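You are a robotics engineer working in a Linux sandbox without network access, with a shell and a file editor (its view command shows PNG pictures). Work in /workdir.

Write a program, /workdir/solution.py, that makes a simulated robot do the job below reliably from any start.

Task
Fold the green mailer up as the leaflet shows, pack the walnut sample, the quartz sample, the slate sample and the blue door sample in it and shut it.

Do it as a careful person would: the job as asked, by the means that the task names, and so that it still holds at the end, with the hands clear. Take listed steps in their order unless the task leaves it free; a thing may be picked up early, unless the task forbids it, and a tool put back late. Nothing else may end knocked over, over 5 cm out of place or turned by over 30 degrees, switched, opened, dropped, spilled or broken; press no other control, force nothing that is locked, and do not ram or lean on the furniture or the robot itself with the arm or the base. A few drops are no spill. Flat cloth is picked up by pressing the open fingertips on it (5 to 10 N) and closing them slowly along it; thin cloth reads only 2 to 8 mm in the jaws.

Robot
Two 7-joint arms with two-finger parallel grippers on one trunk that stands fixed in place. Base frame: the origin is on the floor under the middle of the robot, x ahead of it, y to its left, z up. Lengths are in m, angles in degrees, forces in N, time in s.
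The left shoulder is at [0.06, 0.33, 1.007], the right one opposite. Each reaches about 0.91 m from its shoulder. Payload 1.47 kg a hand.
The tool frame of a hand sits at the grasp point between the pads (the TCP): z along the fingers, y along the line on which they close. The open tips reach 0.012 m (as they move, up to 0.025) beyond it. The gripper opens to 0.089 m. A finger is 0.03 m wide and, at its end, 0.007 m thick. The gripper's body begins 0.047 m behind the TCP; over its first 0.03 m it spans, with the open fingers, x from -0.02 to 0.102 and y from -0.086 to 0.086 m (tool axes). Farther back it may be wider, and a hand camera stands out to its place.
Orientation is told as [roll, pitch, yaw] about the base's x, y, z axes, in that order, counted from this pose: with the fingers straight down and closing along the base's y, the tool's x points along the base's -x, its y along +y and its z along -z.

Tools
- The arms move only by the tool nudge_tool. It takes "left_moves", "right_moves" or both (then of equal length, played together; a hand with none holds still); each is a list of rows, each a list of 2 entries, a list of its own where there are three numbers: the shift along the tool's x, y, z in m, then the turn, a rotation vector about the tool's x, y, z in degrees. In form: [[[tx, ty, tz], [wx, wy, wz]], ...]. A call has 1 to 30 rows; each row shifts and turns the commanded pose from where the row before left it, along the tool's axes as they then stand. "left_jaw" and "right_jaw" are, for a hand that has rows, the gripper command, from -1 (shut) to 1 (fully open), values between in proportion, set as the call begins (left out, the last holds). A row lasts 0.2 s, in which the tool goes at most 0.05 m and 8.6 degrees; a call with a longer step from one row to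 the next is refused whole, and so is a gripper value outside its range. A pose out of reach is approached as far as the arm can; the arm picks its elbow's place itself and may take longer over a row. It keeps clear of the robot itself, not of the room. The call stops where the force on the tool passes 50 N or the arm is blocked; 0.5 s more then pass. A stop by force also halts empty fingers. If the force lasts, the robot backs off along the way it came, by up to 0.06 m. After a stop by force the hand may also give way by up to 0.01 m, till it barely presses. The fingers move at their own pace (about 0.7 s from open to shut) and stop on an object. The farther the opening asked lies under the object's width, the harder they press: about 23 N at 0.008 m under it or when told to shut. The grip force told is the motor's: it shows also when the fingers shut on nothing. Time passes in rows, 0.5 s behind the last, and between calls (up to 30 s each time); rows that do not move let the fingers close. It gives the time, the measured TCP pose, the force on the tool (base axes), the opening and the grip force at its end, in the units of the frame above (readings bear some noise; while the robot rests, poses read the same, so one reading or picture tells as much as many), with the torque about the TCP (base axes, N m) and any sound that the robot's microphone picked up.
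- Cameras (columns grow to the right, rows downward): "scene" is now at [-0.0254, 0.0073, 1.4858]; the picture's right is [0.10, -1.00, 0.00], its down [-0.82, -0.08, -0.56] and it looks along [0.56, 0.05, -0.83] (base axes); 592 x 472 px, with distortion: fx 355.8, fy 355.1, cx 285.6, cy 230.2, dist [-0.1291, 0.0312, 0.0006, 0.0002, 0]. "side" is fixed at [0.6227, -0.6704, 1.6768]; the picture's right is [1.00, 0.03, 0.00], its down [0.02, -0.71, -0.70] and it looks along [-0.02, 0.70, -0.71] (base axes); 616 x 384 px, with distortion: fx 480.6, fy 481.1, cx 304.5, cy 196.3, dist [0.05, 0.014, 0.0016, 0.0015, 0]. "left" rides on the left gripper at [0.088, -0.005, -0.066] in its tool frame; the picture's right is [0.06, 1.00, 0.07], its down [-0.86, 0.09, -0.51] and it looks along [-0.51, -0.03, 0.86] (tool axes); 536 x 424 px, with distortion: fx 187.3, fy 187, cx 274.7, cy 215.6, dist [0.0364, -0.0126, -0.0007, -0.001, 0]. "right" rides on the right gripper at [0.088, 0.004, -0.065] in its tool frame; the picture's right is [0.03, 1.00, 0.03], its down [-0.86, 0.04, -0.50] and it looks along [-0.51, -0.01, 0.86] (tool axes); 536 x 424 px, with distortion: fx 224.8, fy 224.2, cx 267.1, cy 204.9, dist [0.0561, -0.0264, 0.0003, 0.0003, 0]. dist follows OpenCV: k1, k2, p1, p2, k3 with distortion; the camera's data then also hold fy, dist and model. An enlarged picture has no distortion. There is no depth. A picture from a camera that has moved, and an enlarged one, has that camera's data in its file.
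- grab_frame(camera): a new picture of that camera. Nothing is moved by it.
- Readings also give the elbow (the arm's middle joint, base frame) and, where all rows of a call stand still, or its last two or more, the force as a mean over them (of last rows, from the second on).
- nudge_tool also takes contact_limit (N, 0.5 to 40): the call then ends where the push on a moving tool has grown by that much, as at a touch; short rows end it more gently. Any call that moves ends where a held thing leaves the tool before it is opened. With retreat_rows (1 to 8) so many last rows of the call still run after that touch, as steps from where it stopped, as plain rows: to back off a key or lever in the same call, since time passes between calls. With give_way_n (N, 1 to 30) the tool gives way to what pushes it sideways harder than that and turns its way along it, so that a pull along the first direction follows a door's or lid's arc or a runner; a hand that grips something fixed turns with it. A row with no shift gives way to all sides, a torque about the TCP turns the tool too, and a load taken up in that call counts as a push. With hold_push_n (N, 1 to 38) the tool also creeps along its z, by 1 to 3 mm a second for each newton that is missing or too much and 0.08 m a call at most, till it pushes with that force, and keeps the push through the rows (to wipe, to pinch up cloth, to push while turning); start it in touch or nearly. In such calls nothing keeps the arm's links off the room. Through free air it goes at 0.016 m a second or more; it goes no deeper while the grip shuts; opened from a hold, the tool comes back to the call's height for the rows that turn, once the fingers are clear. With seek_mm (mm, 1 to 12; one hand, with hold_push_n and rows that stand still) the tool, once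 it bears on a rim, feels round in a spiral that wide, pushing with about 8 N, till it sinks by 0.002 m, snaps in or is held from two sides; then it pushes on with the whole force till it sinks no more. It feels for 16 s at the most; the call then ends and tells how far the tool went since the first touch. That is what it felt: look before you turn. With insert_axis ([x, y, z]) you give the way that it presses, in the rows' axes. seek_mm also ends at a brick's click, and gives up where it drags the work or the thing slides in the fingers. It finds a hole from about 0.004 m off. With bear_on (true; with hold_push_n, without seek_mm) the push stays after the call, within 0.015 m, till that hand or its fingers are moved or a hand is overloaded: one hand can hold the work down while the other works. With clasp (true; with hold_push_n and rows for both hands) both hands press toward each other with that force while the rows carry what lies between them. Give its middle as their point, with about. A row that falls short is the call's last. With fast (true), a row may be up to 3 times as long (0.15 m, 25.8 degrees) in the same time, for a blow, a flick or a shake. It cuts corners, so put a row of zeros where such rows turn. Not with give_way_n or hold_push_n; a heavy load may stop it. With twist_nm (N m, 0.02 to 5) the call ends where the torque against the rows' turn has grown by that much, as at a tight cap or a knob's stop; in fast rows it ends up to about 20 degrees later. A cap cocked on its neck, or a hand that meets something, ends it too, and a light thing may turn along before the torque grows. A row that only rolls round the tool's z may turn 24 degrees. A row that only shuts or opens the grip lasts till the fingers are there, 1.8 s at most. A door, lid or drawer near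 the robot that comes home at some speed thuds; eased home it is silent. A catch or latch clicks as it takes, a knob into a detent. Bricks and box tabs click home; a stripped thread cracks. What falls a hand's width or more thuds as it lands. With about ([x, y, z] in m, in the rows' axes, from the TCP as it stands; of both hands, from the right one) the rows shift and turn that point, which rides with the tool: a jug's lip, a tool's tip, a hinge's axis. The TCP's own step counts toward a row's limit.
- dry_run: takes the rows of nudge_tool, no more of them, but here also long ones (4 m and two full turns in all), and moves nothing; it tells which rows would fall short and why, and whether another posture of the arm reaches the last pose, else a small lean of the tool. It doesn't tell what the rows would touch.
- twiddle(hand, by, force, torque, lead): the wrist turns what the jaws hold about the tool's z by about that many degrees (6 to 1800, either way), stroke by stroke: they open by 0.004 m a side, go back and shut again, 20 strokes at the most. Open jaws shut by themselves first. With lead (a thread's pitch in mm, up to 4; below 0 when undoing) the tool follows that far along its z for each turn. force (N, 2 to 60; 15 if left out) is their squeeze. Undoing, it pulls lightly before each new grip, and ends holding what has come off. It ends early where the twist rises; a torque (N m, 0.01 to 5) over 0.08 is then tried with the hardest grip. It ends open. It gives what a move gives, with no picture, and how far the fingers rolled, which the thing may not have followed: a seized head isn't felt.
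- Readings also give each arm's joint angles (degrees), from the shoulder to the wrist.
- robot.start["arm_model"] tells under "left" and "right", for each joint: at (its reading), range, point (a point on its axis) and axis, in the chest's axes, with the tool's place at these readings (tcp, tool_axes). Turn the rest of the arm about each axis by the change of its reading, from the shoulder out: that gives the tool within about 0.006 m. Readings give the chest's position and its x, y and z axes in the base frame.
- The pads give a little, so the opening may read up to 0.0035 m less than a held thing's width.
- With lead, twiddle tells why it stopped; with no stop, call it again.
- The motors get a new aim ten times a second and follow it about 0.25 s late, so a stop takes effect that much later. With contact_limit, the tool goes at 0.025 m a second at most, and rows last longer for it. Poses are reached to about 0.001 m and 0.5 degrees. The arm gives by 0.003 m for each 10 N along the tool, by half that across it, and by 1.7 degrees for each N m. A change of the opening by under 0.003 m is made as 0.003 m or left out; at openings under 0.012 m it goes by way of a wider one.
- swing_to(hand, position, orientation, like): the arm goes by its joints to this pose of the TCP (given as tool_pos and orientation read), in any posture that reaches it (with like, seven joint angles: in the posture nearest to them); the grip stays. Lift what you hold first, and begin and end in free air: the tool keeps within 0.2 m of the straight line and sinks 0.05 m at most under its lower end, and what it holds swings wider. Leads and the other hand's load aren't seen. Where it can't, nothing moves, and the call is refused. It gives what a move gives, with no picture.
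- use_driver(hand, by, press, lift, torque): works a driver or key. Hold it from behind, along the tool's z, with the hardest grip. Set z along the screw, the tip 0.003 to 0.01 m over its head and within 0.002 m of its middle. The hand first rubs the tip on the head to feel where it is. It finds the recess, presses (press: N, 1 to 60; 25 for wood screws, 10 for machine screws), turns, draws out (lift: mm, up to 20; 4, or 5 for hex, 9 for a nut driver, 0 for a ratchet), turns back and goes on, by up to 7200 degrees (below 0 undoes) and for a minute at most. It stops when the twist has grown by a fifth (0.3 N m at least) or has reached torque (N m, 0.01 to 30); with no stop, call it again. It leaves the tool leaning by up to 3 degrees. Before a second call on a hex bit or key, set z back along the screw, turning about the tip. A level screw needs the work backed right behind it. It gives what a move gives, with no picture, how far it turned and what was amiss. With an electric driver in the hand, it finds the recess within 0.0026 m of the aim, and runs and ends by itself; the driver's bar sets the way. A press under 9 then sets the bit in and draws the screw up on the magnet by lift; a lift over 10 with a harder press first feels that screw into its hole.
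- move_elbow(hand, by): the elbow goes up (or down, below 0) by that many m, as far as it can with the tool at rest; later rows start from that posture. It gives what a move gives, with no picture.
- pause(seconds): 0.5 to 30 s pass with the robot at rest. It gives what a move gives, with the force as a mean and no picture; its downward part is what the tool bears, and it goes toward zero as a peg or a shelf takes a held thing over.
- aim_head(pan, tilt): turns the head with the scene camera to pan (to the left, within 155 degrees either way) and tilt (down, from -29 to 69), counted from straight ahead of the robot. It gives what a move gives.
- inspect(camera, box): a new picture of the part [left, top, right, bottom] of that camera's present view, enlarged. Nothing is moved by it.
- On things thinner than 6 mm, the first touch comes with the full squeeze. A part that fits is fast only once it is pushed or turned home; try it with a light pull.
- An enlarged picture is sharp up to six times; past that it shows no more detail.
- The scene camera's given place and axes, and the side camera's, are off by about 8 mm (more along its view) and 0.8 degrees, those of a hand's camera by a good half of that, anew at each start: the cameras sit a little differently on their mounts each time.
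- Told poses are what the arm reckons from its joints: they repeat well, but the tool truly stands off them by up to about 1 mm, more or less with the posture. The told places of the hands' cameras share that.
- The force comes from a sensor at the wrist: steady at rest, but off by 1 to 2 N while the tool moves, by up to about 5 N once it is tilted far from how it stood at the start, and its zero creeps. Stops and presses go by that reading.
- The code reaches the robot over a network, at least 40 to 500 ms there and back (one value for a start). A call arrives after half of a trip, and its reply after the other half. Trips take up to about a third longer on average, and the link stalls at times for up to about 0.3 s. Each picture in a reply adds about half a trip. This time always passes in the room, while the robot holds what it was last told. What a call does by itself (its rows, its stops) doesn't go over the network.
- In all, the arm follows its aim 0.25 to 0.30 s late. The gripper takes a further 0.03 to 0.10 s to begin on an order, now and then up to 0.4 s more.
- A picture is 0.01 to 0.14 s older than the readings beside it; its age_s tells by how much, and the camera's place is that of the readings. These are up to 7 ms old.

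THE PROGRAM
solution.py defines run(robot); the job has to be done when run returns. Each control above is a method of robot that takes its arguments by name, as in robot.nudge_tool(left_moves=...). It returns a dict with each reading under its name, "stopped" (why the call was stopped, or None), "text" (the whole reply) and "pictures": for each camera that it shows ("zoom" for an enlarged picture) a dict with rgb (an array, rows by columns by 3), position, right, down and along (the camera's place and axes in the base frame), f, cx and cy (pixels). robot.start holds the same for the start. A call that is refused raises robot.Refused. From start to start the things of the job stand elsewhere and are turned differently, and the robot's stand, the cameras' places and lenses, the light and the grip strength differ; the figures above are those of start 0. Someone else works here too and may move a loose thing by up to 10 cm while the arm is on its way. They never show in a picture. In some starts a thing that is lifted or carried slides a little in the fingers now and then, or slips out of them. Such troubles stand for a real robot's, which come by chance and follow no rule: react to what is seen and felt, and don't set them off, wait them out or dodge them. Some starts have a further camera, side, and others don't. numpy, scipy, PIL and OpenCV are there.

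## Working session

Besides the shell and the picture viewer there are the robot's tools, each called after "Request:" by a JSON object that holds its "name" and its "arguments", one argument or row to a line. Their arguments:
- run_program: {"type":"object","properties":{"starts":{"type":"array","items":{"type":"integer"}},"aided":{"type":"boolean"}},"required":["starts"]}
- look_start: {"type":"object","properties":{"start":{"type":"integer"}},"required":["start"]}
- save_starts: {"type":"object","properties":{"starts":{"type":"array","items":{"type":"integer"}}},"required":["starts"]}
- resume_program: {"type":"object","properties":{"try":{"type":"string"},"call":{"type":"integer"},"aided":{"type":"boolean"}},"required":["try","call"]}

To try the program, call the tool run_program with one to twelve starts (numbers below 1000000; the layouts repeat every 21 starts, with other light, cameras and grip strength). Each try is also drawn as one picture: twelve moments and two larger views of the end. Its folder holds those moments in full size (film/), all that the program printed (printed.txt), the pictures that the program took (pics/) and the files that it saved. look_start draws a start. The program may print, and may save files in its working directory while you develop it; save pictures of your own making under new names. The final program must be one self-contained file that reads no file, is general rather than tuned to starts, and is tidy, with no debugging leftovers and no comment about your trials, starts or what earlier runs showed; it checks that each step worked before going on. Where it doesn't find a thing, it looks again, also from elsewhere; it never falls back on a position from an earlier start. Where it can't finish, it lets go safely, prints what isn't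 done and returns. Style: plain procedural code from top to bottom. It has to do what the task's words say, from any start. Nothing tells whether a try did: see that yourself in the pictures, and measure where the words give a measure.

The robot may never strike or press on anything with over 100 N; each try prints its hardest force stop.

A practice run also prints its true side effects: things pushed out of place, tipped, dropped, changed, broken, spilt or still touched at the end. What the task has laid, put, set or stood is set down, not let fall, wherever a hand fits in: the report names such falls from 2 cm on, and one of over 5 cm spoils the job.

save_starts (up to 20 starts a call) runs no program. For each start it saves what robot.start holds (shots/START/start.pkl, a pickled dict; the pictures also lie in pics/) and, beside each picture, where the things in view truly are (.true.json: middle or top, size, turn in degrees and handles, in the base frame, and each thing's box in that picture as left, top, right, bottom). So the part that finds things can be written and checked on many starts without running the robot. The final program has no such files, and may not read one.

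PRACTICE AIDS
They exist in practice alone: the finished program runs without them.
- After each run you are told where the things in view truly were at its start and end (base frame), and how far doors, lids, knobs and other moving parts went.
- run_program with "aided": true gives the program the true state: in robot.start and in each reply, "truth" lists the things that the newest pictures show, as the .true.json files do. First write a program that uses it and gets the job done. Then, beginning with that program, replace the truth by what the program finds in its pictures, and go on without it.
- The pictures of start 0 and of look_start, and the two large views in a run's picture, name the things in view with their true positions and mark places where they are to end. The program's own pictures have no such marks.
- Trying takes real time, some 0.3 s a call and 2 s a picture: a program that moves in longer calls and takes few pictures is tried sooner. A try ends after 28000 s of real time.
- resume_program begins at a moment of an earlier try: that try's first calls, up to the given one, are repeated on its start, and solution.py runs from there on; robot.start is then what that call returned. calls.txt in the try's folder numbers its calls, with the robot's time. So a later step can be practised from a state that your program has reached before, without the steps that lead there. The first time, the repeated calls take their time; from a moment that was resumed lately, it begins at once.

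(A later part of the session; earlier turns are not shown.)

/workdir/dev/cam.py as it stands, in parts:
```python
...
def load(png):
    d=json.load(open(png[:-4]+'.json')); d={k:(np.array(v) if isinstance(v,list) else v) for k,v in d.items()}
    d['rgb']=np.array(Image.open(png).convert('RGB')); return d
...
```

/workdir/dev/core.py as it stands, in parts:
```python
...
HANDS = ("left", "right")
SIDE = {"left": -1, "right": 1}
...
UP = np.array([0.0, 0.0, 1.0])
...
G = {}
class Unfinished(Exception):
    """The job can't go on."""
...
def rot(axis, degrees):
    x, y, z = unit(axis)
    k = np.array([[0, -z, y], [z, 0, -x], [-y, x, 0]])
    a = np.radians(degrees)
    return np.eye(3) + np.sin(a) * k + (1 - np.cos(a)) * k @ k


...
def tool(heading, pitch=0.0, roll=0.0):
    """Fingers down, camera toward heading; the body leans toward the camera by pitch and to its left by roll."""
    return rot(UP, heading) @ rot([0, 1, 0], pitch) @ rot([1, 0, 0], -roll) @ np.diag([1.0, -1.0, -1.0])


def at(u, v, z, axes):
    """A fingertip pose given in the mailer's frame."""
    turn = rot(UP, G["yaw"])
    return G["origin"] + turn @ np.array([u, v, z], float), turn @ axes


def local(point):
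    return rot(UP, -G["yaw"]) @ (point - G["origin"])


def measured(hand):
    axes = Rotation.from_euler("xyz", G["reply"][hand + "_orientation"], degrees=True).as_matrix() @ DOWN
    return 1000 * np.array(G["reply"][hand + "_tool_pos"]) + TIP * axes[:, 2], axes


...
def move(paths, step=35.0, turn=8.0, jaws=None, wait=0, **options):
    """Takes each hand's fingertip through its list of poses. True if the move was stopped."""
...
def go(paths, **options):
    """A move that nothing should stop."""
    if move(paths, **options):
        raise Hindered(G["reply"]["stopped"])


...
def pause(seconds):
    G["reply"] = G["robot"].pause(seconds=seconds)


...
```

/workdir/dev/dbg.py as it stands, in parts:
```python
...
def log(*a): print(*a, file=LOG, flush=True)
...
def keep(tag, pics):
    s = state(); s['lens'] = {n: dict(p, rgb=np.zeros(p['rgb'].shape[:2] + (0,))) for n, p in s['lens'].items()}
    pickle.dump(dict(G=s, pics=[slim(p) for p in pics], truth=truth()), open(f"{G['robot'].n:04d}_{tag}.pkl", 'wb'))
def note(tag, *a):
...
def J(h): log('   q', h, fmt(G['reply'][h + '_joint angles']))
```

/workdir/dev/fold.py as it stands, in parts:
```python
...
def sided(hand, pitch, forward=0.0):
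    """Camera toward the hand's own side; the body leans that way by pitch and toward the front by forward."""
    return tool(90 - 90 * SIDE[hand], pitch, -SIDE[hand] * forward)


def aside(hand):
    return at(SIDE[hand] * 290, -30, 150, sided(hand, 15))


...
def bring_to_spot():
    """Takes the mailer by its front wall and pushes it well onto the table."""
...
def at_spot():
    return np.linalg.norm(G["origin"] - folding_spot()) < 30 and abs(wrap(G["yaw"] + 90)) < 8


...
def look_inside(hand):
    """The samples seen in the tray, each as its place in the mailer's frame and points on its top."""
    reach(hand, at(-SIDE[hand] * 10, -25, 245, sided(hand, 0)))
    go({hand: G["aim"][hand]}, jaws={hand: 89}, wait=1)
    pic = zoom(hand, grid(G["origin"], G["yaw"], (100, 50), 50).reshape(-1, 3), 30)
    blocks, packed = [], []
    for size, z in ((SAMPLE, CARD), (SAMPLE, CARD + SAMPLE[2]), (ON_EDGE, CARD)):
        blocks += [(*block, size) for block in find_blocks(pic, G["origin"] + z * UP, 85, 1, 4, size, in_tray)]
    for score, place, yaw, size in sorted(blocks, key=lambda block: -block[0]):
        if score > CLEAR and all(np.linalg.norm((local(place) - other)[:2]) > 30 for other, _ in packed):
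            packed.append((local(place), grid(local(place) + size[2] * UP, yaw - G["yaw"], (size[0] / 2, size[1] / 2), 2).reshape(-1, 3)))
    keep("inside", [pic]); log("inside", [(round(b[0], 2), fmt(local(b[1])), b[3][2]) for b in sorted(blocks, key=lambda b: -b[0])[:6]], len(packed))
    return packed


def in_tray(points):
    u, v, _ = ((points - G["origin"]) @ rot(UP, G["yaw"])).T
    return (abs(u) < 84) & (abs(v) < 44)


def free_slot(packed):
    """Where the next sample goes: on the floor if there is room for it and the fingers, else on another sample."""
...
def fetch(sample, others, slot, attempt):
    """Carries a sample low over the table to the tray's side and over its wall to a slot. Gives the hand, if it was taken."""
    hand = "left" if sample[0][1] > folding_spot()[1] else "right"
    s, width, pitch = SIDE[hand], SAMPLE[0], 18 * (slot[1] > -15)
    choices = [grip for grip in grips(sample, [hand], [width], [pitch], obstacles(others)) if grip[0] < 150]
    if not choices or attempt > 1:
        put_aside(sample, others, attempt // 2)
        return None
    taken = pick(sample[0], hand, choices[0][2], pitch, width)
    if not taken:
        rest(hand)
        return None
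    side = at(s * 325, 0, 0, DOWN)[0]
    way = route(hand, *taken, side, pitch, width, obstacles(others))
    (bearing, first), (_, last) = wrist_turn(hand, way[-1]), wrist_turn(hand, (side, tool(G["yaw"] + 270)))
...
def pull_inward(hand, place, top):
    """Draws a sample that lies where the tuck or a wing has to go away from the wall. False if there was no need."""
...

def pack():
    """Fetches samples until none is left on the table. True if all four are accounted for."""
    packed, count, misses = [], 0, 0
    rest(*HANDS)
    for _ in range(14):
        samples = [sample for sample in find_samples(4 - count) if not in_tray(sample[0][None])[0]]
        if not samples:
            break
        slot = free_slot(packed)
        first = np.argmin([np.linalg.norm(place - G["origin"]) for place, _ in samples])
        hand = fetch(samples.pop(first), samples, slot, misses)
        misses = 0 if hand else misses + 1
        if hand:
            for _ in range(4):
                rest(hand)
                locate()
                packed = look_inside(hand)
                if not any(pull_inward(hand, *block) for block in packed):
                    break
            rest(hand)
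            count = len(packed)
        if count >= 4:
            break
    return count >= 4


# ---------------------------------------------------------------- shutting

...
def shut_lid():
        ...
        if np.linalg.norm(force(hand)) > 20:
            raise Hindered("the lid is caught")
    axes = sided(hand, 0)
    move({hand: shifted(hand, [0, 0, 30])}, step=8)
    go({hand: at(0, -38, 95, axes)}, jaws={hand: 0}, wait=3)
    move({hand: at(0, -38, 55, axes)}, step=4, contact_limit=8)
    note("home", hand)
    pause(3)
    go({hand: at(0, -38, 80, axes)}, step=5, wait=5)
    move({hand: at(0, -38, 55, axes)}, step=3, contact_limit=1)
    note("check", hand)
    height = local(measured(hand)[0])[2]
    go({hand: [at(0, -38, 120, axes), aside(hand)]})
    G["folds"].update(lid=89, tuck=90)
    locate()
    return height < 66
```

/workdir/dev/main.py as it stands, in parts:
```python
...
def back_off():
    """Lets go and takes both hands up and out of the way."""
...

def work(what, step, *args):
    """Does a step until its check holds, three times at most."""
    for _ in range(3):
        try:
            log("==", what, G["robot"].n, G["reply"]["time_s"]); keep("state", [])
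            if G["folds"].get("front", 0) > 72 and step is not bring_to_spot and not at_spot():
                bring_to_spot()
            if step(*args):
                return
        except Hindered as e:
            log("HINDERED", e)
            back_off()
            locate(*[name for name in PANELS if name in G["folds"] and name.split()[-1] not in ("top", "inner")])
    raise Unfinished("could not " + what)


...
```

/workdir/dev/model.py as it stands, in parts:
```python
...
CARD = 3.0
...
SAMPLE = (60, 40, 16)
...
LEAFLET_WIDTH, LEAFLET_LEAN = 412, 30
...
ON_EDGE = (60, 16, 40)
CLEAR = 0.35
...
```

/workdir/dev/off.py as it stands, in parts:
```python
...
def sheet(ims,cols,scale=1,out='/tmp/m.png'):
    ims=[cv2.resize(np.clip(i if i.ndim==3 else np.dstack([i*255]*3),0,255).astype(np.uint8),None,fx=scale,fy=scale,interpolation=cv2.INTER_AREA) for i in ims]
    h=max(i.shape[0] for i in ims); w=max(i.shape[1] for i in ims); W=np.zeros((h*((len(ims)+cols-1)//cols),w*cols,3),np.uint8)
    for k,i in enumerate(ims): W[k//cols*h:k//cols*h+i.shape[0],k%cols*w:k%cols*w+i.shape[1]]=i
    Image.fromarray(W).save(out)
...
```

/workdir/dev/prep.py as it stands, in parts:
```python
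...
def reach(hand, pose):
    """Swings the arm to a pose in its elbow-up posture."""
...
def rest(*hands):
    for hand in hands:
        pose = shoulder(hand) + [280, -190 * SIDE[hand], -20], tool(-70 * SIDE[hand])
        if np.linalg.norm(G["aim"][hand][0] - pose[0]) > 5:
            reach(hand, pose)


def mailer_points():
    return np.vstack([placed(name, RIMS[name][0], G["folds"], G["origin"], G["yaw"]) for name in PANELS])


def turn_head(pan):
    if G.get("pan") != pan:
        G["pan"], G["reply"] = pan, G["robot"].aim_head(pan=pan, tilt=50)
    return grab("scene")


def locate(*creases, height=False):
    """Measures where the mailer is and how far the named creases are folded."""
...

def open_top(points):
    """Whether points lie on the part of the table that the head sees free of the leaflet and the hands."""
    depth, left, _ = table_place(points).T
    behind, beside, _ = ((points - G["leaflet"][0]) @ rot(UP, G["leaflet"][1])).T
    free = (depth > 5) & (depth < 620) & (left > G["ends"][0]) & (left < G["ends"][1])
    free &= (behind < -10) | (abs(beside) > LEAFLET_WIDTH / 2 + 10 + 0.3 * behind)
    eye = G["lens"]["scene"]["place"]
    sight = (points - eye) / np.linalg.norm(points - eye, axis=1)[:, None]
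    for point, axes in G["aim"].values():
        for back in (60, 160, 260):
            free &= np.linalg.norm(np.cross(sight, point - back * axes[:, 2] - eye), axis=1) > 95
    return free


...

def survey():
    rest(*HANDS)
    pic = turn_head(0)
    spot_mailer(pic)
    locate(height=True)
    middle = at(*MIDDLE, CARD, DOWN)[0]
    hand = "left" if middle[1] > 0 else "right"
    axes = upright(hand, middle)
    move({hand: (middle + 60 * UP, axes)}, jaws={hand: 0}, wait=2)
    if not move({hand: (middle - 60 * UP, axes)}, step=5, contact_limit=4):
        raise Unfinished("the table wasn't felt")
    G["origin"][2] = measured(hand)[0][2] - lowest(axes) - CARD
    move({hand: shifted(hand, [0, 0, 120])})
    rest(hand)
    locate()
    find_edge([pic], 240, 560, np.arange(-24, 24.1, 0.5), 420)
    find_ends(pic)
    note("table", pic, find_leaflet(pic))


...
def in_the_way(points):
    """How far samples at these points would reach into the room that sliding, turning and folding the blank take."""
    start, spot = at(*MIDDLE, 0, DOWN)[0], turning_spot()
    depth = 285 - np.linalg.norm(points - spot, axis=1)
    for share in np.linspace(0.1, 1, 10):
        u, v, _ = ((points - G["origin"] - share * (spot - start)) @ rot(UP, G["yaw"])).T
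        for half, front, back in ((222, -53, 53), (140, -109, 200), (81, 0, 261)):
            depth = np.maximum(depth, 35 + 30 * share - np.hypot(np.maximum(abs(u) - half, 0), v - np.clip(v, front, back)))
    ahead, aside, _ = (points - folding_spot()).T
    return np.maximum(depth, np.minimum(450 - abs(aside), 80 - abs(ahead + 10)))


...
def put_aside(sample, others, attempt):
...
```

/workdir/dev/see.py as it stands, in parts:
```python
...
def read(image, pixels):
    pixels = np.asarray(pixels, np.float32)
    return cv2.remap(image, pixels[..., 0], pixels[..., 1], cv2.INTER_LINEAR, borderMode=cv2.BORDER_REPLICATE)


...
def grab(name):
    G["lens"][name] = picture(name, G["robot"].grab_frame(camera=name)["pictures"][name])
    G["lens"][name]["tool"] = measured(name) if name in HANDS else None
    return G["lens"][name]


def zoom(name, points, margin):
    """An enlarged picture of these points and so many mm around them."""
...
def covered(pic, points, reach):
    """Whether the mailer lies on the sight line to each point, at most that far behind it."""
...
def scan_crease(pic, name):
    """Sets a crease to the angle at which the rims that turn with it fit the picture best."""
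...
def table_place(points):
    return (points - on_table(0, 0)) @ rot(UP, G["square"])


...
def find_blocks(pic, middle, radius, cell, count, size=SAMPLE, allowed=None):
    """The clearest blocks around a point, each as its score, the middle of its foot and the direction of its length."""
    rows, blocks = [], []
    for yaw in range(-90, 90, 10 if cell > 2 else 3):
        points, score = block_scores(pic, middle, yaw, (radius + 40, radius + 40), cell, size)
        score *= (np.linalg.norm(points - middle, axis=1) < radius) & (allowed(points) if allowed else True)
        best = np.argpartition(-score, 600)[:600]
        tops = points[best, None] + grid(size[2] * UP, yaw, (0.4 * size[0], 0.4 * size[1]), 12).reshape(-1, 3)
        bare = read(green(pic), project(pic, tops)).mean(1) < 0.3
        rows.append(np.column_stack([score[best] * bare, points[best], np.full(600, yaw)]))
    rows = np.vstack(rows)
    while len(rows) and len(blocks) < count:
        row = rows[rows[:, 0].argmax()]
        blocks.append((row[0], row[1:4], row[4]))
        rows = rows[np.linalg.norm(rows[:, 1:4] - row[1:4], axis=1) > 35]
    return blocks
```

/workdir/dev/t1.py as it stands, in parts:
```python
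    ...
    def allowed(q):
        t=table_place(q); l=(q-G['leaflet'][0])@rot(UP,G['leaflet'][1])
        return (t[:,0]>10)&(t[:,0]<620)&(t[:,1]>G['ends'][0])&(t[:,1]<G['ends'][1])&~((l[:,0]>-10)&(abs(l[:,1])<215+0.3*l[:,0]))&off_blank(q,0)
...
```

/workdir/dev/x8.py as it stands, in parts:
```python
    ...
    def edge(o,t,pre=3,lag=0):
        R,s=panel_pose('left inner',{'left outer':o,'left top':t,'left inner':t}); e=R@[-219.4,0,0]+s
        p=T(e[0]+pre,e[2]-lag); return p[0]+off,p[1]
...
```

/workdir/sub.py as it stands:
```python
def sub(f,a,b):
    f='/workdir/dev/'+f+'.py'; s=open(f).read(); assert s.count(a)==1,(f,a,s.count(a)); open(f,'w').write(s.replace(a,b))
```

```bash
cd /workdir && python3 - <<'E'
from sub import sub
s=open('dev/prep.py').read(); a=s.index('def open_top'); b=s.index('def survey')
s=s[:a]+'''def open_top(pic, points):
    """Whether points lie on the part of the table that a camera sees free of the leaflet, the tray and the hands."""
    depth, left, _ = table_place(points).T
    behind, beside, _ = ((points - G["leaflet"][0]) @ rot(UP, G["leaflet"][1])).T
    free = (depth > 5) & (depth < 620) & (left > G["ends"][0]) & (left < G["ends"][1])
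    free &= (behind < -10) | (abs(beside) > LEAFLET_WIDTH / 2 + 10 + 0.3 * behind)
    sight = (points - pic["place"]) / np.linalg.norm(points - pic["place"], axis=1)[:, None]
    for hand, (point, axes) in G["aim"].items():
        for back, radius in [(25, 60)] if hand == pic["name"] else [(60, 95), (160, 95), (260, 95)]:
            free &= np.linalg.norm(np.cross(sight, point - back * axes[:, 2] - pic["place"]), axis=1) > radius
    if "left outer" in G["folds"]:
        near = free & (np.linalg.norm(points - G["origin"], axis=1) < 200)
        free[near] = ~covered(pic, points[near], 5)
    return free


def best_block(pic, place, radius):
    """The sample near a place, lying flat or else on its edge."""
    flat = find_blocks(pic, place, radius, 1, 1)[0]
    return flat if flat[0] > CLEAR else max(flat, find_blocks(pic, place, radius, 1, 1, ON_EDGE)[0], key=lambda block: block[0])


def table_view(where):
    """A picture of the table from the head at a pan, or from a hand."""
    if where not in HANDS:
        return turn_head(where)
    reach(where, (np.array([600, -250 * SIDE[where], G["origin"][2] + 290]), tool(0, -20)))
    move({where: G["aim"][where]}, jaws={where: 0}, wait=2)
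    return grab(where)


def find_samples(count):
    """Up to so many samples on the table, each as the middle of its foot and the direction of its length."""
    samples = []
    for where in (0, 25, -25, *HANDS):
        view = table_view(where)
        for _, place, _ in find_blocks(view, np.array([520, 0, G["origin"][2]]), 780, 10 / 3, count + 2, allowed=open_top):
            if len(samples) < count and all(np.linalg.norm(place - other) > 38 for other, _ in samples):
                pic = zoom(view["name"], place[None], 90)
                score, place, yaw = best_block(pic, place, 45)
                note("sample", pic, score, place, yaw)
                if score > CLEAR and all(np.linalg.norm(place - other) > 38 for other, _ in samples) and open_top(pic, place[None])[0]:
                    samples.append((place, yaw))
        rest(*HANDS)
        if len(samples) == count:
            break
    if where:
        turn_head(0)
    return samples


'''+s[b:]
open('dev/prep.py','w').write(s)
sub('see','(allowed(points) if allowed','(allowed(pic, points) if allowed')
sub('fold','def in_tray(points):','def in_tray(_, points):')
sub('prep','''    return np.maximum(depth, np.minimum(450 - abs(aside), 80 - abs(ahead + 10)))''','''    return np.max([depth, np.minimum(450 - abs(aside), 80 - abs(ahead + 10)), np.minimum(190 - abs(aside), 330 - ahead)], axis=0)''')
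sub('fold','''    if not choices or attempt > 1:
        put_aside(sample, others, attempt // 2)''','''    if not choices or attempt % 3 == 2:
        put_aside(sample, others, attempt // 3)''')
s=open('dev/fold.py').read(); a=s.index('def pack()'); b=s.index('# ---------------------------------------------------------------- shutting')
s=s[:a]+'''def tidy_tray(hand):
    """Looks into the tray and draws the samples in it clear of the walls."""
    for _ in range(4):
        rest(hand)
        locate()
        G["packed"] = look_inside(hand)
        if not any(pull_inward(hand, *block) for block in G["packed"]):
            break
    rest(hand)


def pack():
    """Fetches samples until four are in the tray."""
    misses = 0
    rest(*HANDS)
    if G.setdefault("packed", []):
        tidy_tray("right")
    for _ in range(12):
        samples = find_samples(4 - len(G["packed"])) if len(G["packed"]) < 4 else []
        if not samples or not at_spot():
            break
        first = np.argmin([np.linalg.norm(place - G["origin"]) for place, _ in samples])
        hand = fetch(samples.pop(first), samples, free_slot(G["packed"]), misses)
        misses = 0 if hand else misses + 1
        if hand:
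            tidy_tray(hand)
    return len(G["packed"]) >= 4


'''+s[b:]
open('dev/fold.py','w').write(s)
sub('fold','''    for score, place, yaw, size in sorted(blocks, key=lambda block: -block[0]):
        if score > CLEAR and''','''    for score, place, yaw, size in sorted(blocks, key=lambda block: -block[0]):
        if score > (0.6 if size == ON_EDGE else CLEAR) and''')
sub('fold','''    return packed


def in_tray''','''    upper = [place for place, _ in packed if place[2] > 10]
    return packed + [(place, top) for place, top in G["packed"] if place[2] < 10 and any(np.linalg.norm((place - other)[:2]) <= 30 for other in upper)]


def in_tray''')
E
cat > /tmp/a.py <<'E'
exec(open('/workdir/dev/off.py').read())
exec(open('/workdir/dev/prep.py').read())
ims=[]
for f in sorted(glob.glob('/workdir/runs/045_start10/*inside.pkl')): ims.append(pickle.load(open(f,'rb'))['pics'][0]['rgb'])
sheet(ims,3,0.7)
E
python3 /tmp/a.py; ./lg 045_start10 . 220 | grep "sample scene" | awk '{print $4,$8}' | sort | uniq -c | sort -k2 -n | awk '$2<0.72' | tr '\n' ';'
```

```text
      1 0.14 -149,-150;      1 0.14 -180,-80;      1 0.15 -180,-80;      2 0.16 -180,-80;      1 0.17 -32,-405;      1 0.17 106,-33;      1 0.17 107,-29;      1 0.17 203,181;      1 0.17 219,153;      2 0.17 107,-30;      2 0.17 108,-29;      2 0.17 202,182;      3 0.17 -33,-405;      1 0.18 107,-30;      1 0.18 108,-28;      1 0.18 201,180;      1 0.18 205,173;      1 0.18 219,151;      1 0.18 274,-38;      1 0.18 275,-38;      2 0.18 202,182;      3 0.18 107,-29;      1 0.19 -127,-128;      1 0.19 201,180;      1 0.19 288,431;      1 0.19 307,321;      2 0.19 219,151;      2 0.19 221,155;      4 0.19 221,154;      5 0.19 107,-30;      1 0.20 304,322;      1 0.20 335,289;      2 0.20 41,67;      1 0.21 -133,-136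;      1 0.21 -134,-134;      1 0.21 288,387;      1 0.21 39,68;      1 0.21 40,67;      1 0.22 -134,-134;      1 0.22 288,388;      1 0.22 294,433;      1 0.22 296,429;      1 0.22 320,285;      1 0.22 39,68;      2 0.22 40,67;      3 0.22 -201,94;      1 0.23 -201,94;      1 0.23 -201,95;      1 0.23 287,384;      1 0.23 293,428;      1 0.23 293,434;      1 0.23 337,293;      1 0.23 39,68;      1 0.23 40,67;      1 0.24 288,385;      1 0.24 294,312;      1 0.24 309,322;      1 0.24 310,326;      1 0.24 39,68;      1 0.25 293,434;      1 0.25 296,428;      1 0.29 17,3;      1 0.35 5,-9;      1 0.38 15,-6;      1 0.38 5,-10;      1 0.40 15,-4;      1 0.42 4,-10;      1 0.43 16,-4;      1 0.45 6,-9;      1 0.47 19,-4;
```

View /tmp/m.png

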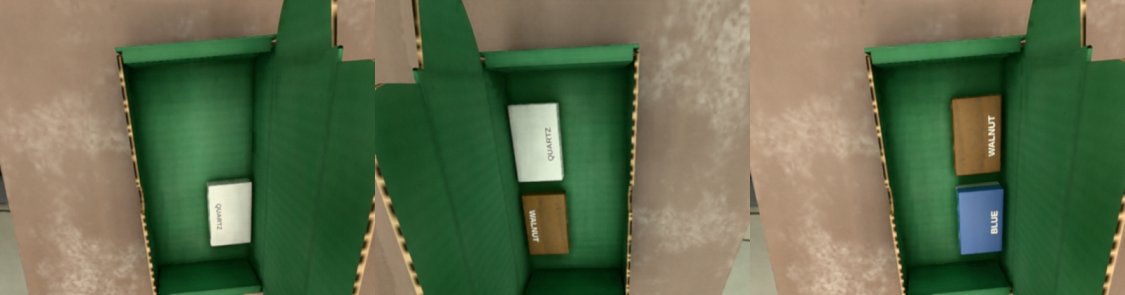

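```bash
cd /workdir && python3 - <<'E'
from sub import sub
sub('prep','def find_samples(count):','def find_samples(count, views=(0, 25, -25, *HANDS)):')
sub('prep','for where in (0, 25, -25, *HANDS):','for where in views:')
sub('fold','if len(G["packed"]) < 4 else []','if len(G["packed"]) < 4 else find_samples(1, (0, 25, -25))')
sub('fold','''    return len(G["packed"]) >= 4''','''    return len(G["packed"]) >= 4 and not samples''')
sub('fold','''    for size, z in ((SAMPLE, CARD), (SAMPLE, CARD + SAMPLE[2]), (ON_EDGE, CARD)):
        blocks += [(*block, size) for block in find_blocks(pic, G["origin"] + z * UP, 85, 1, 4, size, in_tray)]
''','''    for size, z, trust in ((SAMPLE, CARD, 1), (SAMPLE, CARD + SAMPLE[2], 0.96), (ON_EDGE, CARD, 0.7)):
        blocks += [(trust * score, place, yaw, size) for score, place, yaw in find_blocks(pic, G["origin"] + z * UP, 85, 1, 4, size, in_tray)]
''')
sub('fold','(0.6 if size == ON_EDGE else CLEAR)','CLEAR')
E
./rs 044_start10 262 8 13
```

```text
runs/044_start10/0262_state.pkl
```

Request:
{"name": "resume_program", "arguments": {
  "try": "044_start10",
  "call": 262,
  "aided": true
}}

```text
start 10: the program ran to its end; ended at 1031 s after 178 calls; force stops 0; side effects: none; picture: runs/046_start10/film.png
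truly, at the start (base frame, m): green mailer middle [0.571, -0.088, 0.734], turned -73.0 degrees; walnut sample middle [0.437, -0.343, 0.74], turned -51.0 degrees; green mailer inside top [0.575, -0.087, 0.735], turned -73.0 degrees; quartz sample middle [0.613, 0.23, 0.74], turned 135.0 degrees; slate sample middle [0.603, -0.383, 0.74], turned 25.0 degrees; blue door sample middle [0.432, 0.218, 0.74], turned -130.0 degrees; green mailer left inner wall middle [0.515, 0.095, 0.734], turned to -0.0 degrees (shut 90.0, open 0.0); green mailer left wall top middle [0.524, 0.065, 0.734], turned to -0.0 degrees (shut 90.0, open 0.0); green mailer left outer wall middle [0.533, 0.034, 0.734], turned to -0.0 degrees (shut 90.0, open 0.0); green mailer right inner wall middle [0.627, -0.271, 0.734], turned to -0.0 degrees (shut 90.0, open 0.0); green mailer right front ear middle [0.529, -0.224, 0.734], turned to -0.0 degrees (shut 90.0, open 0.0); green mailer left front ear middle [0.461, 0.001, 0.734], turned to -0.0 degrees (shut 90.0, open 0.0); green mailer right wall top middle [0.617, -0.241, 0.734], turned to -0.0 degrees (shut 90.0, open 0.0); green mailer right outer wall middle [0.608, -0.21, 0.734], turned to -0.0 degrees (shut 90.0, open 0.0); green mailer left back ear middle [0.612, 0.047, 0.734], turned to 0.0 degrees (shut 90.0, open 0.0); green mailer right back ear middle [0.681, -0.177, 0.734], turned to 0.0 degrees (shut 90.0, open 0.0)
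truly, at the end (base frame, m): green mailer middle [0.529, -0.02, 0.734], turned -88.0 degrees; walnut sample middle [0.554, 0.016, 0.743], turned 92.0 degrees; quartz sample middle [0.555, -0.057, 0.743], turned -88.0 degrees; slate sample middle [0.506, 0.014, 0.743], turned -87.0 degrees; blue door sample middle [0.51, -0.058, 0.743], turned 92.0 degrees
truly, parts that move: green mailer left inner wall turns from 90 (shut) to 0 (open) degrees: -0 at the start, -0 to 85.2 on the way, 85.2 at the end; green mailer left wall top turns from 90 (shut) to 0 (open) degrees: -0 at the start, -0 to 94.1 on the way, 94 at the end; green mailer left outer wall turns from 90 (shut) to 0 (open) degrees: -0 at the start, -0 to 89.5 on the way, 89.5 at the end; green mailer right inner wall turns from 90 (shut) to 0 (open) degrees: -0 at the start, -0 to 90.8 on the way, 90.7 at the end; green mailer right front ear turns from 90 (shut) to 0 (open) degrees: -0 at the start, -0 to 89.4 on the way, 89.4 at the end; green mailer left front ear turns from 90 (shut) to 0 (open) degrees: -0 at the start, -0 to 89.4 on the way, 89.4 at the end; green mailer right wall top turns from 90 (shut) to 0 (open) degrees: -0 at the start, -0 to 88.6 on the way, 88.6 at the end; green mailer right outer wall turns from 90 (shut) to 0 (open) degrees: -0 at the start, -0 to 89.5 on the way, 89.5 at the end
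```

```bash
cd /workdir && ./lg start10 . 200 | grep -v "sample scene" | head -90
```

```text
runs/046_start10
== pack the samples 262 605.8
#272 sample left 0.85 620,239 -45.0 q 1,-0 0
#278 locate 0.94 525,-19,731 -88.7 |-0.8,-0.8,1.1,-0.0
#280 down l 35.0,26.9,10.1 e 0.0,0.0,0.0 F 0.5,-0.1,0.5 w60.2 |0.3,-0.4,1.1,-0.0
#285 locate 0.93 526,-20,731 -88.6 |-0.5,-0.5,1.1,-0.4
inside [((0.89), '34,25,3', 16), ((0.81), '26,23,19', 16), ((0.24), '23,5,3', 40), ((0.21), '39,37,3', 40), ((0.0), '36,-14,3', 16), ((0.0), '-32,38,3', 16)] 1
#296 sample right 0.83 436,-344 -51.0 w 1,1 0
#301 locate 0.93 526,-20,731 -88.5 |-0.5,-0.9,1.1,-0.2
#303 down r -35.5,27.7,10.0 e 0.0,0.0,0.0 F -0.5,0.6,1.0 w60.2 |-0.4,-0.9,1.1,-0.4
#308 locate 0.94 525,-19,731 -88.7 |-1.0,-0.4,1.1,-0.3
inside [((0.92), '36,25,3', 16), ((0.86), '-36,26,3', 16), ((0.8), '38,22,19', 16), ((0.76), '-30,24,19', 16), ((0.34), '-26,38,3', 40), ((0.23), '37,16,3', 40)] 2
#318 sample left 0.84 635,343 48.0 b -0,0 0
#323 locate 0.93 525,-19,731 -88.7 |-0.7,-0.6,1.1,-0.0
#325 down l 35.1,-19.8,5.5 e 0.0,0.0,0.0 F 0.4,-0.2,0.8 w60.2 |-0.1,-0.7,1.1,-0.0
#330 locate 0.93 525,-21,731 -88.4 |-0.1,-1.0,1.1,0.4
inside [((0.9), '36,25,3', 16), ((0.9), '35,-19,3', 16), ((0.89), '-36,26,3', 16), ((0.82), '31,22,19', 16), ((0.81), '28,-20,19', 16), ((0.78), '-38,23,19', 16)] 3
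#339 sample right 0.76 648,-431 27.0 s 0,-0 -1
#345 locate 0.94 525,-21,731 -88.4 |-0.5,-0.6,1.1,-0.0
#347 down r -35.1,-19.6,8.4 e 0.0,0.0,0.0 F -0.3,0.1,0.8 w60.2 |-0.6,-0.5,1.1,-0.1
#352 locate 0.94 525,-21,731 -88.4 |-0.1,-1.0,1.1,0.4
inside [((0.92), '36,26,3', 16), ((0.92), '36,-19,3', 16), ((0.9), '-36,-21,3', 16), ((0.87), '-36,26,3', 16), ((0.83), '38,22,19', 16), ((0.81), '38,-20,19', 16)] 4
== fold the tuck 372 881.5
#375 pinch r 30.4,-51.2,35.6 e 0.4,0.2,0.6 F -0.3,0.1,1.0 w2.9 |-0.6,0.4,1.1,-0.0
#377 tuck l -65.4,50.8,187.0 e 0.6,-0.8,0.9 F 0.4,0.2,3.0 w3.2 |-0.6,0.4,1.1,-0.0
#379 T120 l -65.5,26.8,146.5 e 0.5,-1.2,0.4 F -1.4,-1.3,4.0 w3.2 r 29.7,-49.7,35.1 e -0.3,1.7,7.1 F 2.1,-2.6,14.7 w3.2 lid=3 T=117 |-0.8,1.8,1.1,-0.4
   q left -15,38,20,127,108,83,-107
#388 locate 0.94 525,-21,731 -88.3 lid:-0 T:65 |-0.7,-0.7,1.1,-0.2
== fold the left wing 388 920.6
#391 pinch r 30.4,-51.1,35.5 e 0.4,0.3,0.5 F -0.4,0.1,1.0 w2.9 |-0.7,0.2,1.1,0.3
#394 left wing l -59.4,35.1,118.5 e 0.9,-0.5,-0.1 F -0.5,-1.5,1.5 r 29.8,-48.6,35.1 e -0.2,2.8,7.1 F 1.7,-2.3,13.8 w3.2 Lwg=150 lid=-4 T=64 |-0.6,2.7,1.1,-0.6
#400 locate 0.94 526,-21,731 -88.0 lid:-4 T:65 Lwg:86 Lwg=86 |-0.6,-0.2,1.1,-0.3
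== fold the right wing 400 951.3
#403 pinch l -29.1,-51.5,34.5 e 0.9,-0.1,-0.5 F -0.1,-0.7,1.0 w2.9 Lwg=86 |-0.6,-0.2,1.1,-0.3
#406 right wing l -28.2,-49.6,34.1 e 1.8,1.8,6.1 F -1.5,-2.4,12.3 w3.2 r 60.8,35.6,119.3 e 0.4,-0.0,0.7 F -0.5,-0.2,3.3 lid=-4 Rwg=150 T=64 |-0.2,2.0,1.1,0.5
#412 locate 0.93 527,-20,731 -87.9 lid:-3 T:64 Rwg:87 Lwg=86 Rwg=86 |-0.4,-0.6,1.1,-0.3
== shut the lid 412 982.7
#414 lid r 0.6,43.9,167.7 e 0.6,0.0,1.0 F -0.5,0.7,1.1 w45.1 Lwg=86 Rwg=86 T=70 |-0.4,-0.2,1.1,0.2
#415 lid r 0.3,36.9,155.2 e 0.3,0.7,1.1 F -0.1,0.6,2.3 w45.1 Lwg=86 lid=3 Rwg=86 T=88 |-0.4,-0.2,1.1,0.2
#416 lid r 0.4,25.9,144.4 e 0.4,0.4,1.1 F -0.1,0.9,3.1 w45.1 Lwg=86 lid=9 Rwg=86 T=98 |-0.4,-0.2,1.1,0.2
#417 lid r -0.1,15.4,135.0 e -0.1,0.4,1.7 F -0.3,1.0,3.3 w45.1 Lwg=86 lid=13 Rwg=86 T=104 |-0.4,-0.2,1.1,0.2
#418 lid r 0.3,8.0,127.0 e 0.3,2.4,3.8 F -0.3,1.9,5.6 w46.4 Lwg=86 lid=16 Rwg=86 T=107 |-0.4,-0.2,1.1,0.2
#419 lid r -0.2,1.9,118.5 e -0.2,2.8,5.2 F -0.5,1.8,7.0 w46.7 Lwg=86 lid=23 Rwg=86 T=109 |-0.4,-0.2,1.1,0.2
#420 lid r -0.3,-3.3,110.1 e -0.3,2.5,5.5 F -0.6,1.4,7.3 w46.7 Lwg=86 lid=30 Rwg=86 T=112 |-0.4,-0.2,1.1,0.2
#421 lid r -0.6,-8.1,100.8 e -0.6,1.7,4.2 F -0.9,0.5,5.8 w46.7 Lwg=87 lid=38 Rwg=87 T=115 |-0.4,-0.2,1.1,0.2
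#422 lid r -0.5,-12.2,91.9 e -0.5,1.6,3.0 F -1.7,1.9,4.1 w46.4 Lwg=88 lid=46 Rwg=88 T=116 |-0.4,-0.9,1.1,0.2
#423 lid r -0.2,-15.2,85.3 e -0.2,1.5,2.0 F -1.0,2.2,4.1 w46.4 Lwg=88 lid=53 Rwg=88 T=116 |-0.4,-0.9,1.1,0.2
#424 lid r 0.2,-20.1,79.9 e 0.2,0.8,1.8 F -0.0,-0.2,5.3 w46.4 Lwg=88 lid=58 Rwg=88 T=113 |-0.4,-1.2,1.1,0.2
#425 lid r -0.4,-21.3,76.2 e -0.4,-0.4,3.0 F 0.6,-1.3,6.7 w46.7 Lwg=88 lid=64 Rwg=88 T=108 |-0.4,0.8,1.1,0.2
#426 lid r -0.1,-23.0,71.8 e -0.1,0.5,3.0 F 0.3,-1.0,6.1 w45.4 Lwg=88 lid=72 Rwg=88 T=103 |-0.3,1.8,1.1,0.2
   [427 nudge_tool] stopped in row 1 (right hand): the held thing left the tool
#428 lid r 0.2,-24.9,66.5 e 0.2,0.2,1.9 F 0.8,-0.6,5.4 w45.4 Lwg=89 lid=80 Rwg=89 T=98 |-0.3,2.1,1.1,0.2
#429 lid r -0.1,-25.1,62.7 e -0.1,0.5,1.8 F -0.4,1.1,4.2 w45.1 Lwg=89 lid=88 Rwg=89 T=92 |-0.3,2.1,1.1,0.2
#430 lid r -0.1,-25.4,59.2 e -0.1,0.2,1.1 F -0.4,1.2,3.9 w45.1 Lwg=89 lid=91 Rwg=89 T=88 |-0.3,2.1,1.1,0.2
#433 home r -0.2,-38.4,57.2 e -0.2,-0.4,2.2 F 1.0,-0.8,5.5 Lwg=89 lid=92 Rwg=89 T=88 |-0.3,2.1,1.1,0.2
#436 check r -0.1,-38.2,57.4 e 0.0,0.0,0.0 F -0.3,0.7,1.5 Lwg=89 lid=92 Rwg=89 T=88 |-0.3,2.1,1.1,0.2
#438 locate 0.93 529,-21,731 -87.5 Lwg=89 Rwg=89 |-0.5,0.3,1.1,-0.1
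DONE 1031.0
```

```bash
cd /workdir && ls runs/046_start10/film | tail -4; python3 - <<'E'
import pickle,numpy as np
from PIL import Image
a=Image.open('/workdir/runs/046_start10/film.png').convert('RGB').crop((0,600,640,1000))
p=Image.fromarray(pickle.load(open('/workdir/runs/046_start10/0438_locate.pkl','rb'))['pics'][0]['rgb']).resize((502,400))
W=Image.new('RGB',(1142,400)); W.paste(a,(0,0)); W.paste(p,(640,0)); W.save('/tmp/m.png')
print({k:(v.get('now'),v.get('shut')) for k,v in pickle.load(open('/workdir/runs/046_start10/0438_locate.pkl','rb'))['truth'].items()})
E
cp -r dev dev_046
```

```text
08_882s.png
09_929s.png
10_1031s.png
11_1031s.png
{'green mailer': (None, None), 'walnut sample': (None, None), 'inside': (None, None), 'quartz sample': (None, None), 'slate sample': (None, None), 'blue door sample': (None, None), 'left wall top': (94.0, None), 'right wall top': (88.6, None), 'left outer wall': (89.5, None), 'left front ear': (89.4, None), 'right outer wall': (89.5, None), 'right front ear': (89.4, None), 'left inner wall': (85.2, None), 'left lid wing': (88.9, None), 'right inner wall': (90.7, None), 'right lid wing': (88.9, None)}
```

View /tmp/m.png

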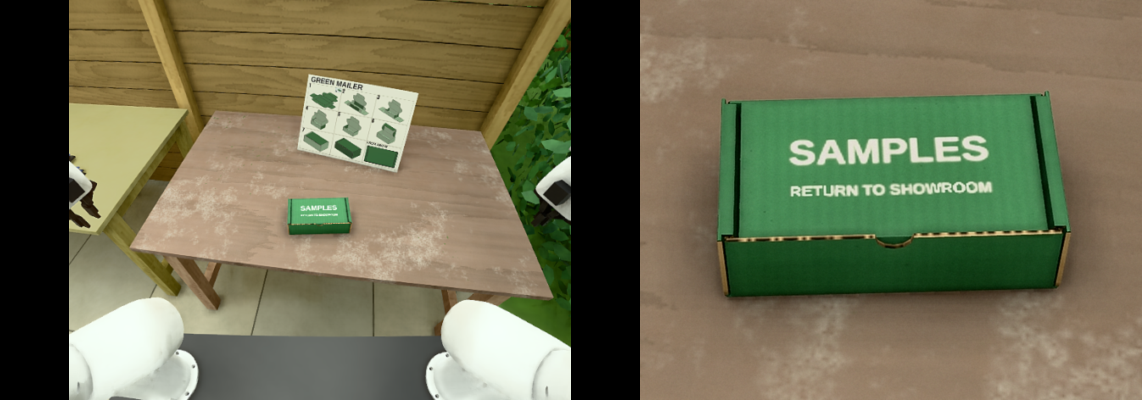

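```bash
cd /workdir && python3 - <<'E'
from sub import sub
sub('fold','''    go({hand: at(0, -38, 80, axes)}, step=5, wait=5)
    move({hand: at(0, -38, 55, axes)}, step=3, contact_limit=1)
    note("check", hand)
    height = local(measured(hand)[0])[2]
    go({hand: [at(0, -38, 120, axes), aside(hand)]})
    G["folds"].update(lid=89, tuck=90)
    locate()
    return height < 66
''','''    height = local(measured(hand)[0])[2]
    go({hand: at(0, -38, 80, axes)}, step=5)
    go({hand: [at(0, -38, 120, axes), at(SIDE[hand] * 210, 0, 100, sided(hand, 30))]}, jaws={hand: 89}, wait=10)
    note("check", hand)
    G["folds"].update(lid=89, tuck=90)
    locate()
    pic = zoom(hand, mailer_points(), 30)
    scan_crease(pic, "lid")
    note("locate", pic, 1.0, ["lid"]); pause(30); note("later", hand)
    return height < 61 and G["folds"]["lid"] > 82
''')
s=open('dev/main.py').read(); a=s.index('def work'); b=s.index('def run')
s=s[:a]+'''def untangle():
    """Brings an arm whose elbow or wrist has wandered back to its usual posture."""
    for hand in HANDS:
        joints = np.abs(G["reply"][hand + "_joint angles"])
        if joints[2] > 70 or joints[4] > 100:
            log("untangle"); J(hand)
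            reach(hand, aside(hand))
            J(hand)


def work(what, creases, step, *args):
    """Does a step until its check holds, three times at most."""
    for _ in range(3):
        try:
            log("==", what, G["robot"].n, G["reply"]["time_s"]); keep("state", [])
            untangle()
            if G["folds"].get("front", 0) > 72 and step is not bring_to_spot and not at_spot():
                bring_to_spot()
            if step(*args):
                return
        except Hindered as e:
            log("HINDERED", e)
            back_off()
            locate(*creases)
    raise Unfinished("could not " + what)


STEPS = [("raise the back wall", ["back"], start_back),
         ("fold the front wall", ["front"], fold_front),
         ("move the mailer onto the table", ["front"], bring_to_spot),
         ("fold the back wall", ["back"], finish_back),
         ("fold the left ears", ["left back ear", "left front ear"], fold_ears, "left"),
         ("fold the right ears", ["right back ear", "right front ear"], fold_ears, "right"),
         ("lock the right side", ["right outer"], roll_side, "right"),
         ("lock the left side", ["left outer"], roll_side, "left"),
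         ("pack the samples", [], pack),
         ("fold the tuck", ["tuck"], crease_tuck),
         ("fold the left wing", ["left wing"], crease_wing, "left"),
         ("fold the right wing", ["right wing"], crease_wing, "right"),
         ("shut the lid", ["lid"], shut_lid)]


'''+s[b:]
open('dev/main.py','w').write(s)
E
cat > sm <<'E'
#!/usr/bin/env python3
# sm RUN [RUN..]: short summary of runs
import sys,glob,re
for r in sys.argv[1:]:
  for d in sorted(glob.glob(f'/workdir/runs/{r}*')):
    L=open(d+'/log.txt').read().replace('; the commanded pose is now the measured one','').split('\n'); print('#####',d.split('/')[-1]); o=[]
    for l in L:
        if l.startswith('=='): w=l.split(); o.append(''.join(x[0] for x in w[1:-3] if x!='the')+w[-3][:4]+'@'+w[-2])
        elif 'heard: click' in l and len(l)<40: o.append('click')
        elif ' park ' in l: o.append('park')
        elif l.startswith('untangle'): o.append('untangle')
        elif l.startswith(('   [','HIND','DONE','<run','  File')) and 'in work' not in l and 'in run' not in l or 'Error' in l or ' later ' in l or 'Refused' in l: o.append('\n   '+l.strip()[:190]+'\n')
    print(' '.join(o).replace('\n \n','\n').strip())
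E
chmod +x sm; ./rs; ./sm 046
```

```text
##### 046_start10
psamp@262 ftuck@372 flwing@388 frwing@400 slid@412 
   [427 nudge_tool] stopped in row 1 (right hand): the held thing left the tool
   DONE 1031.0
```

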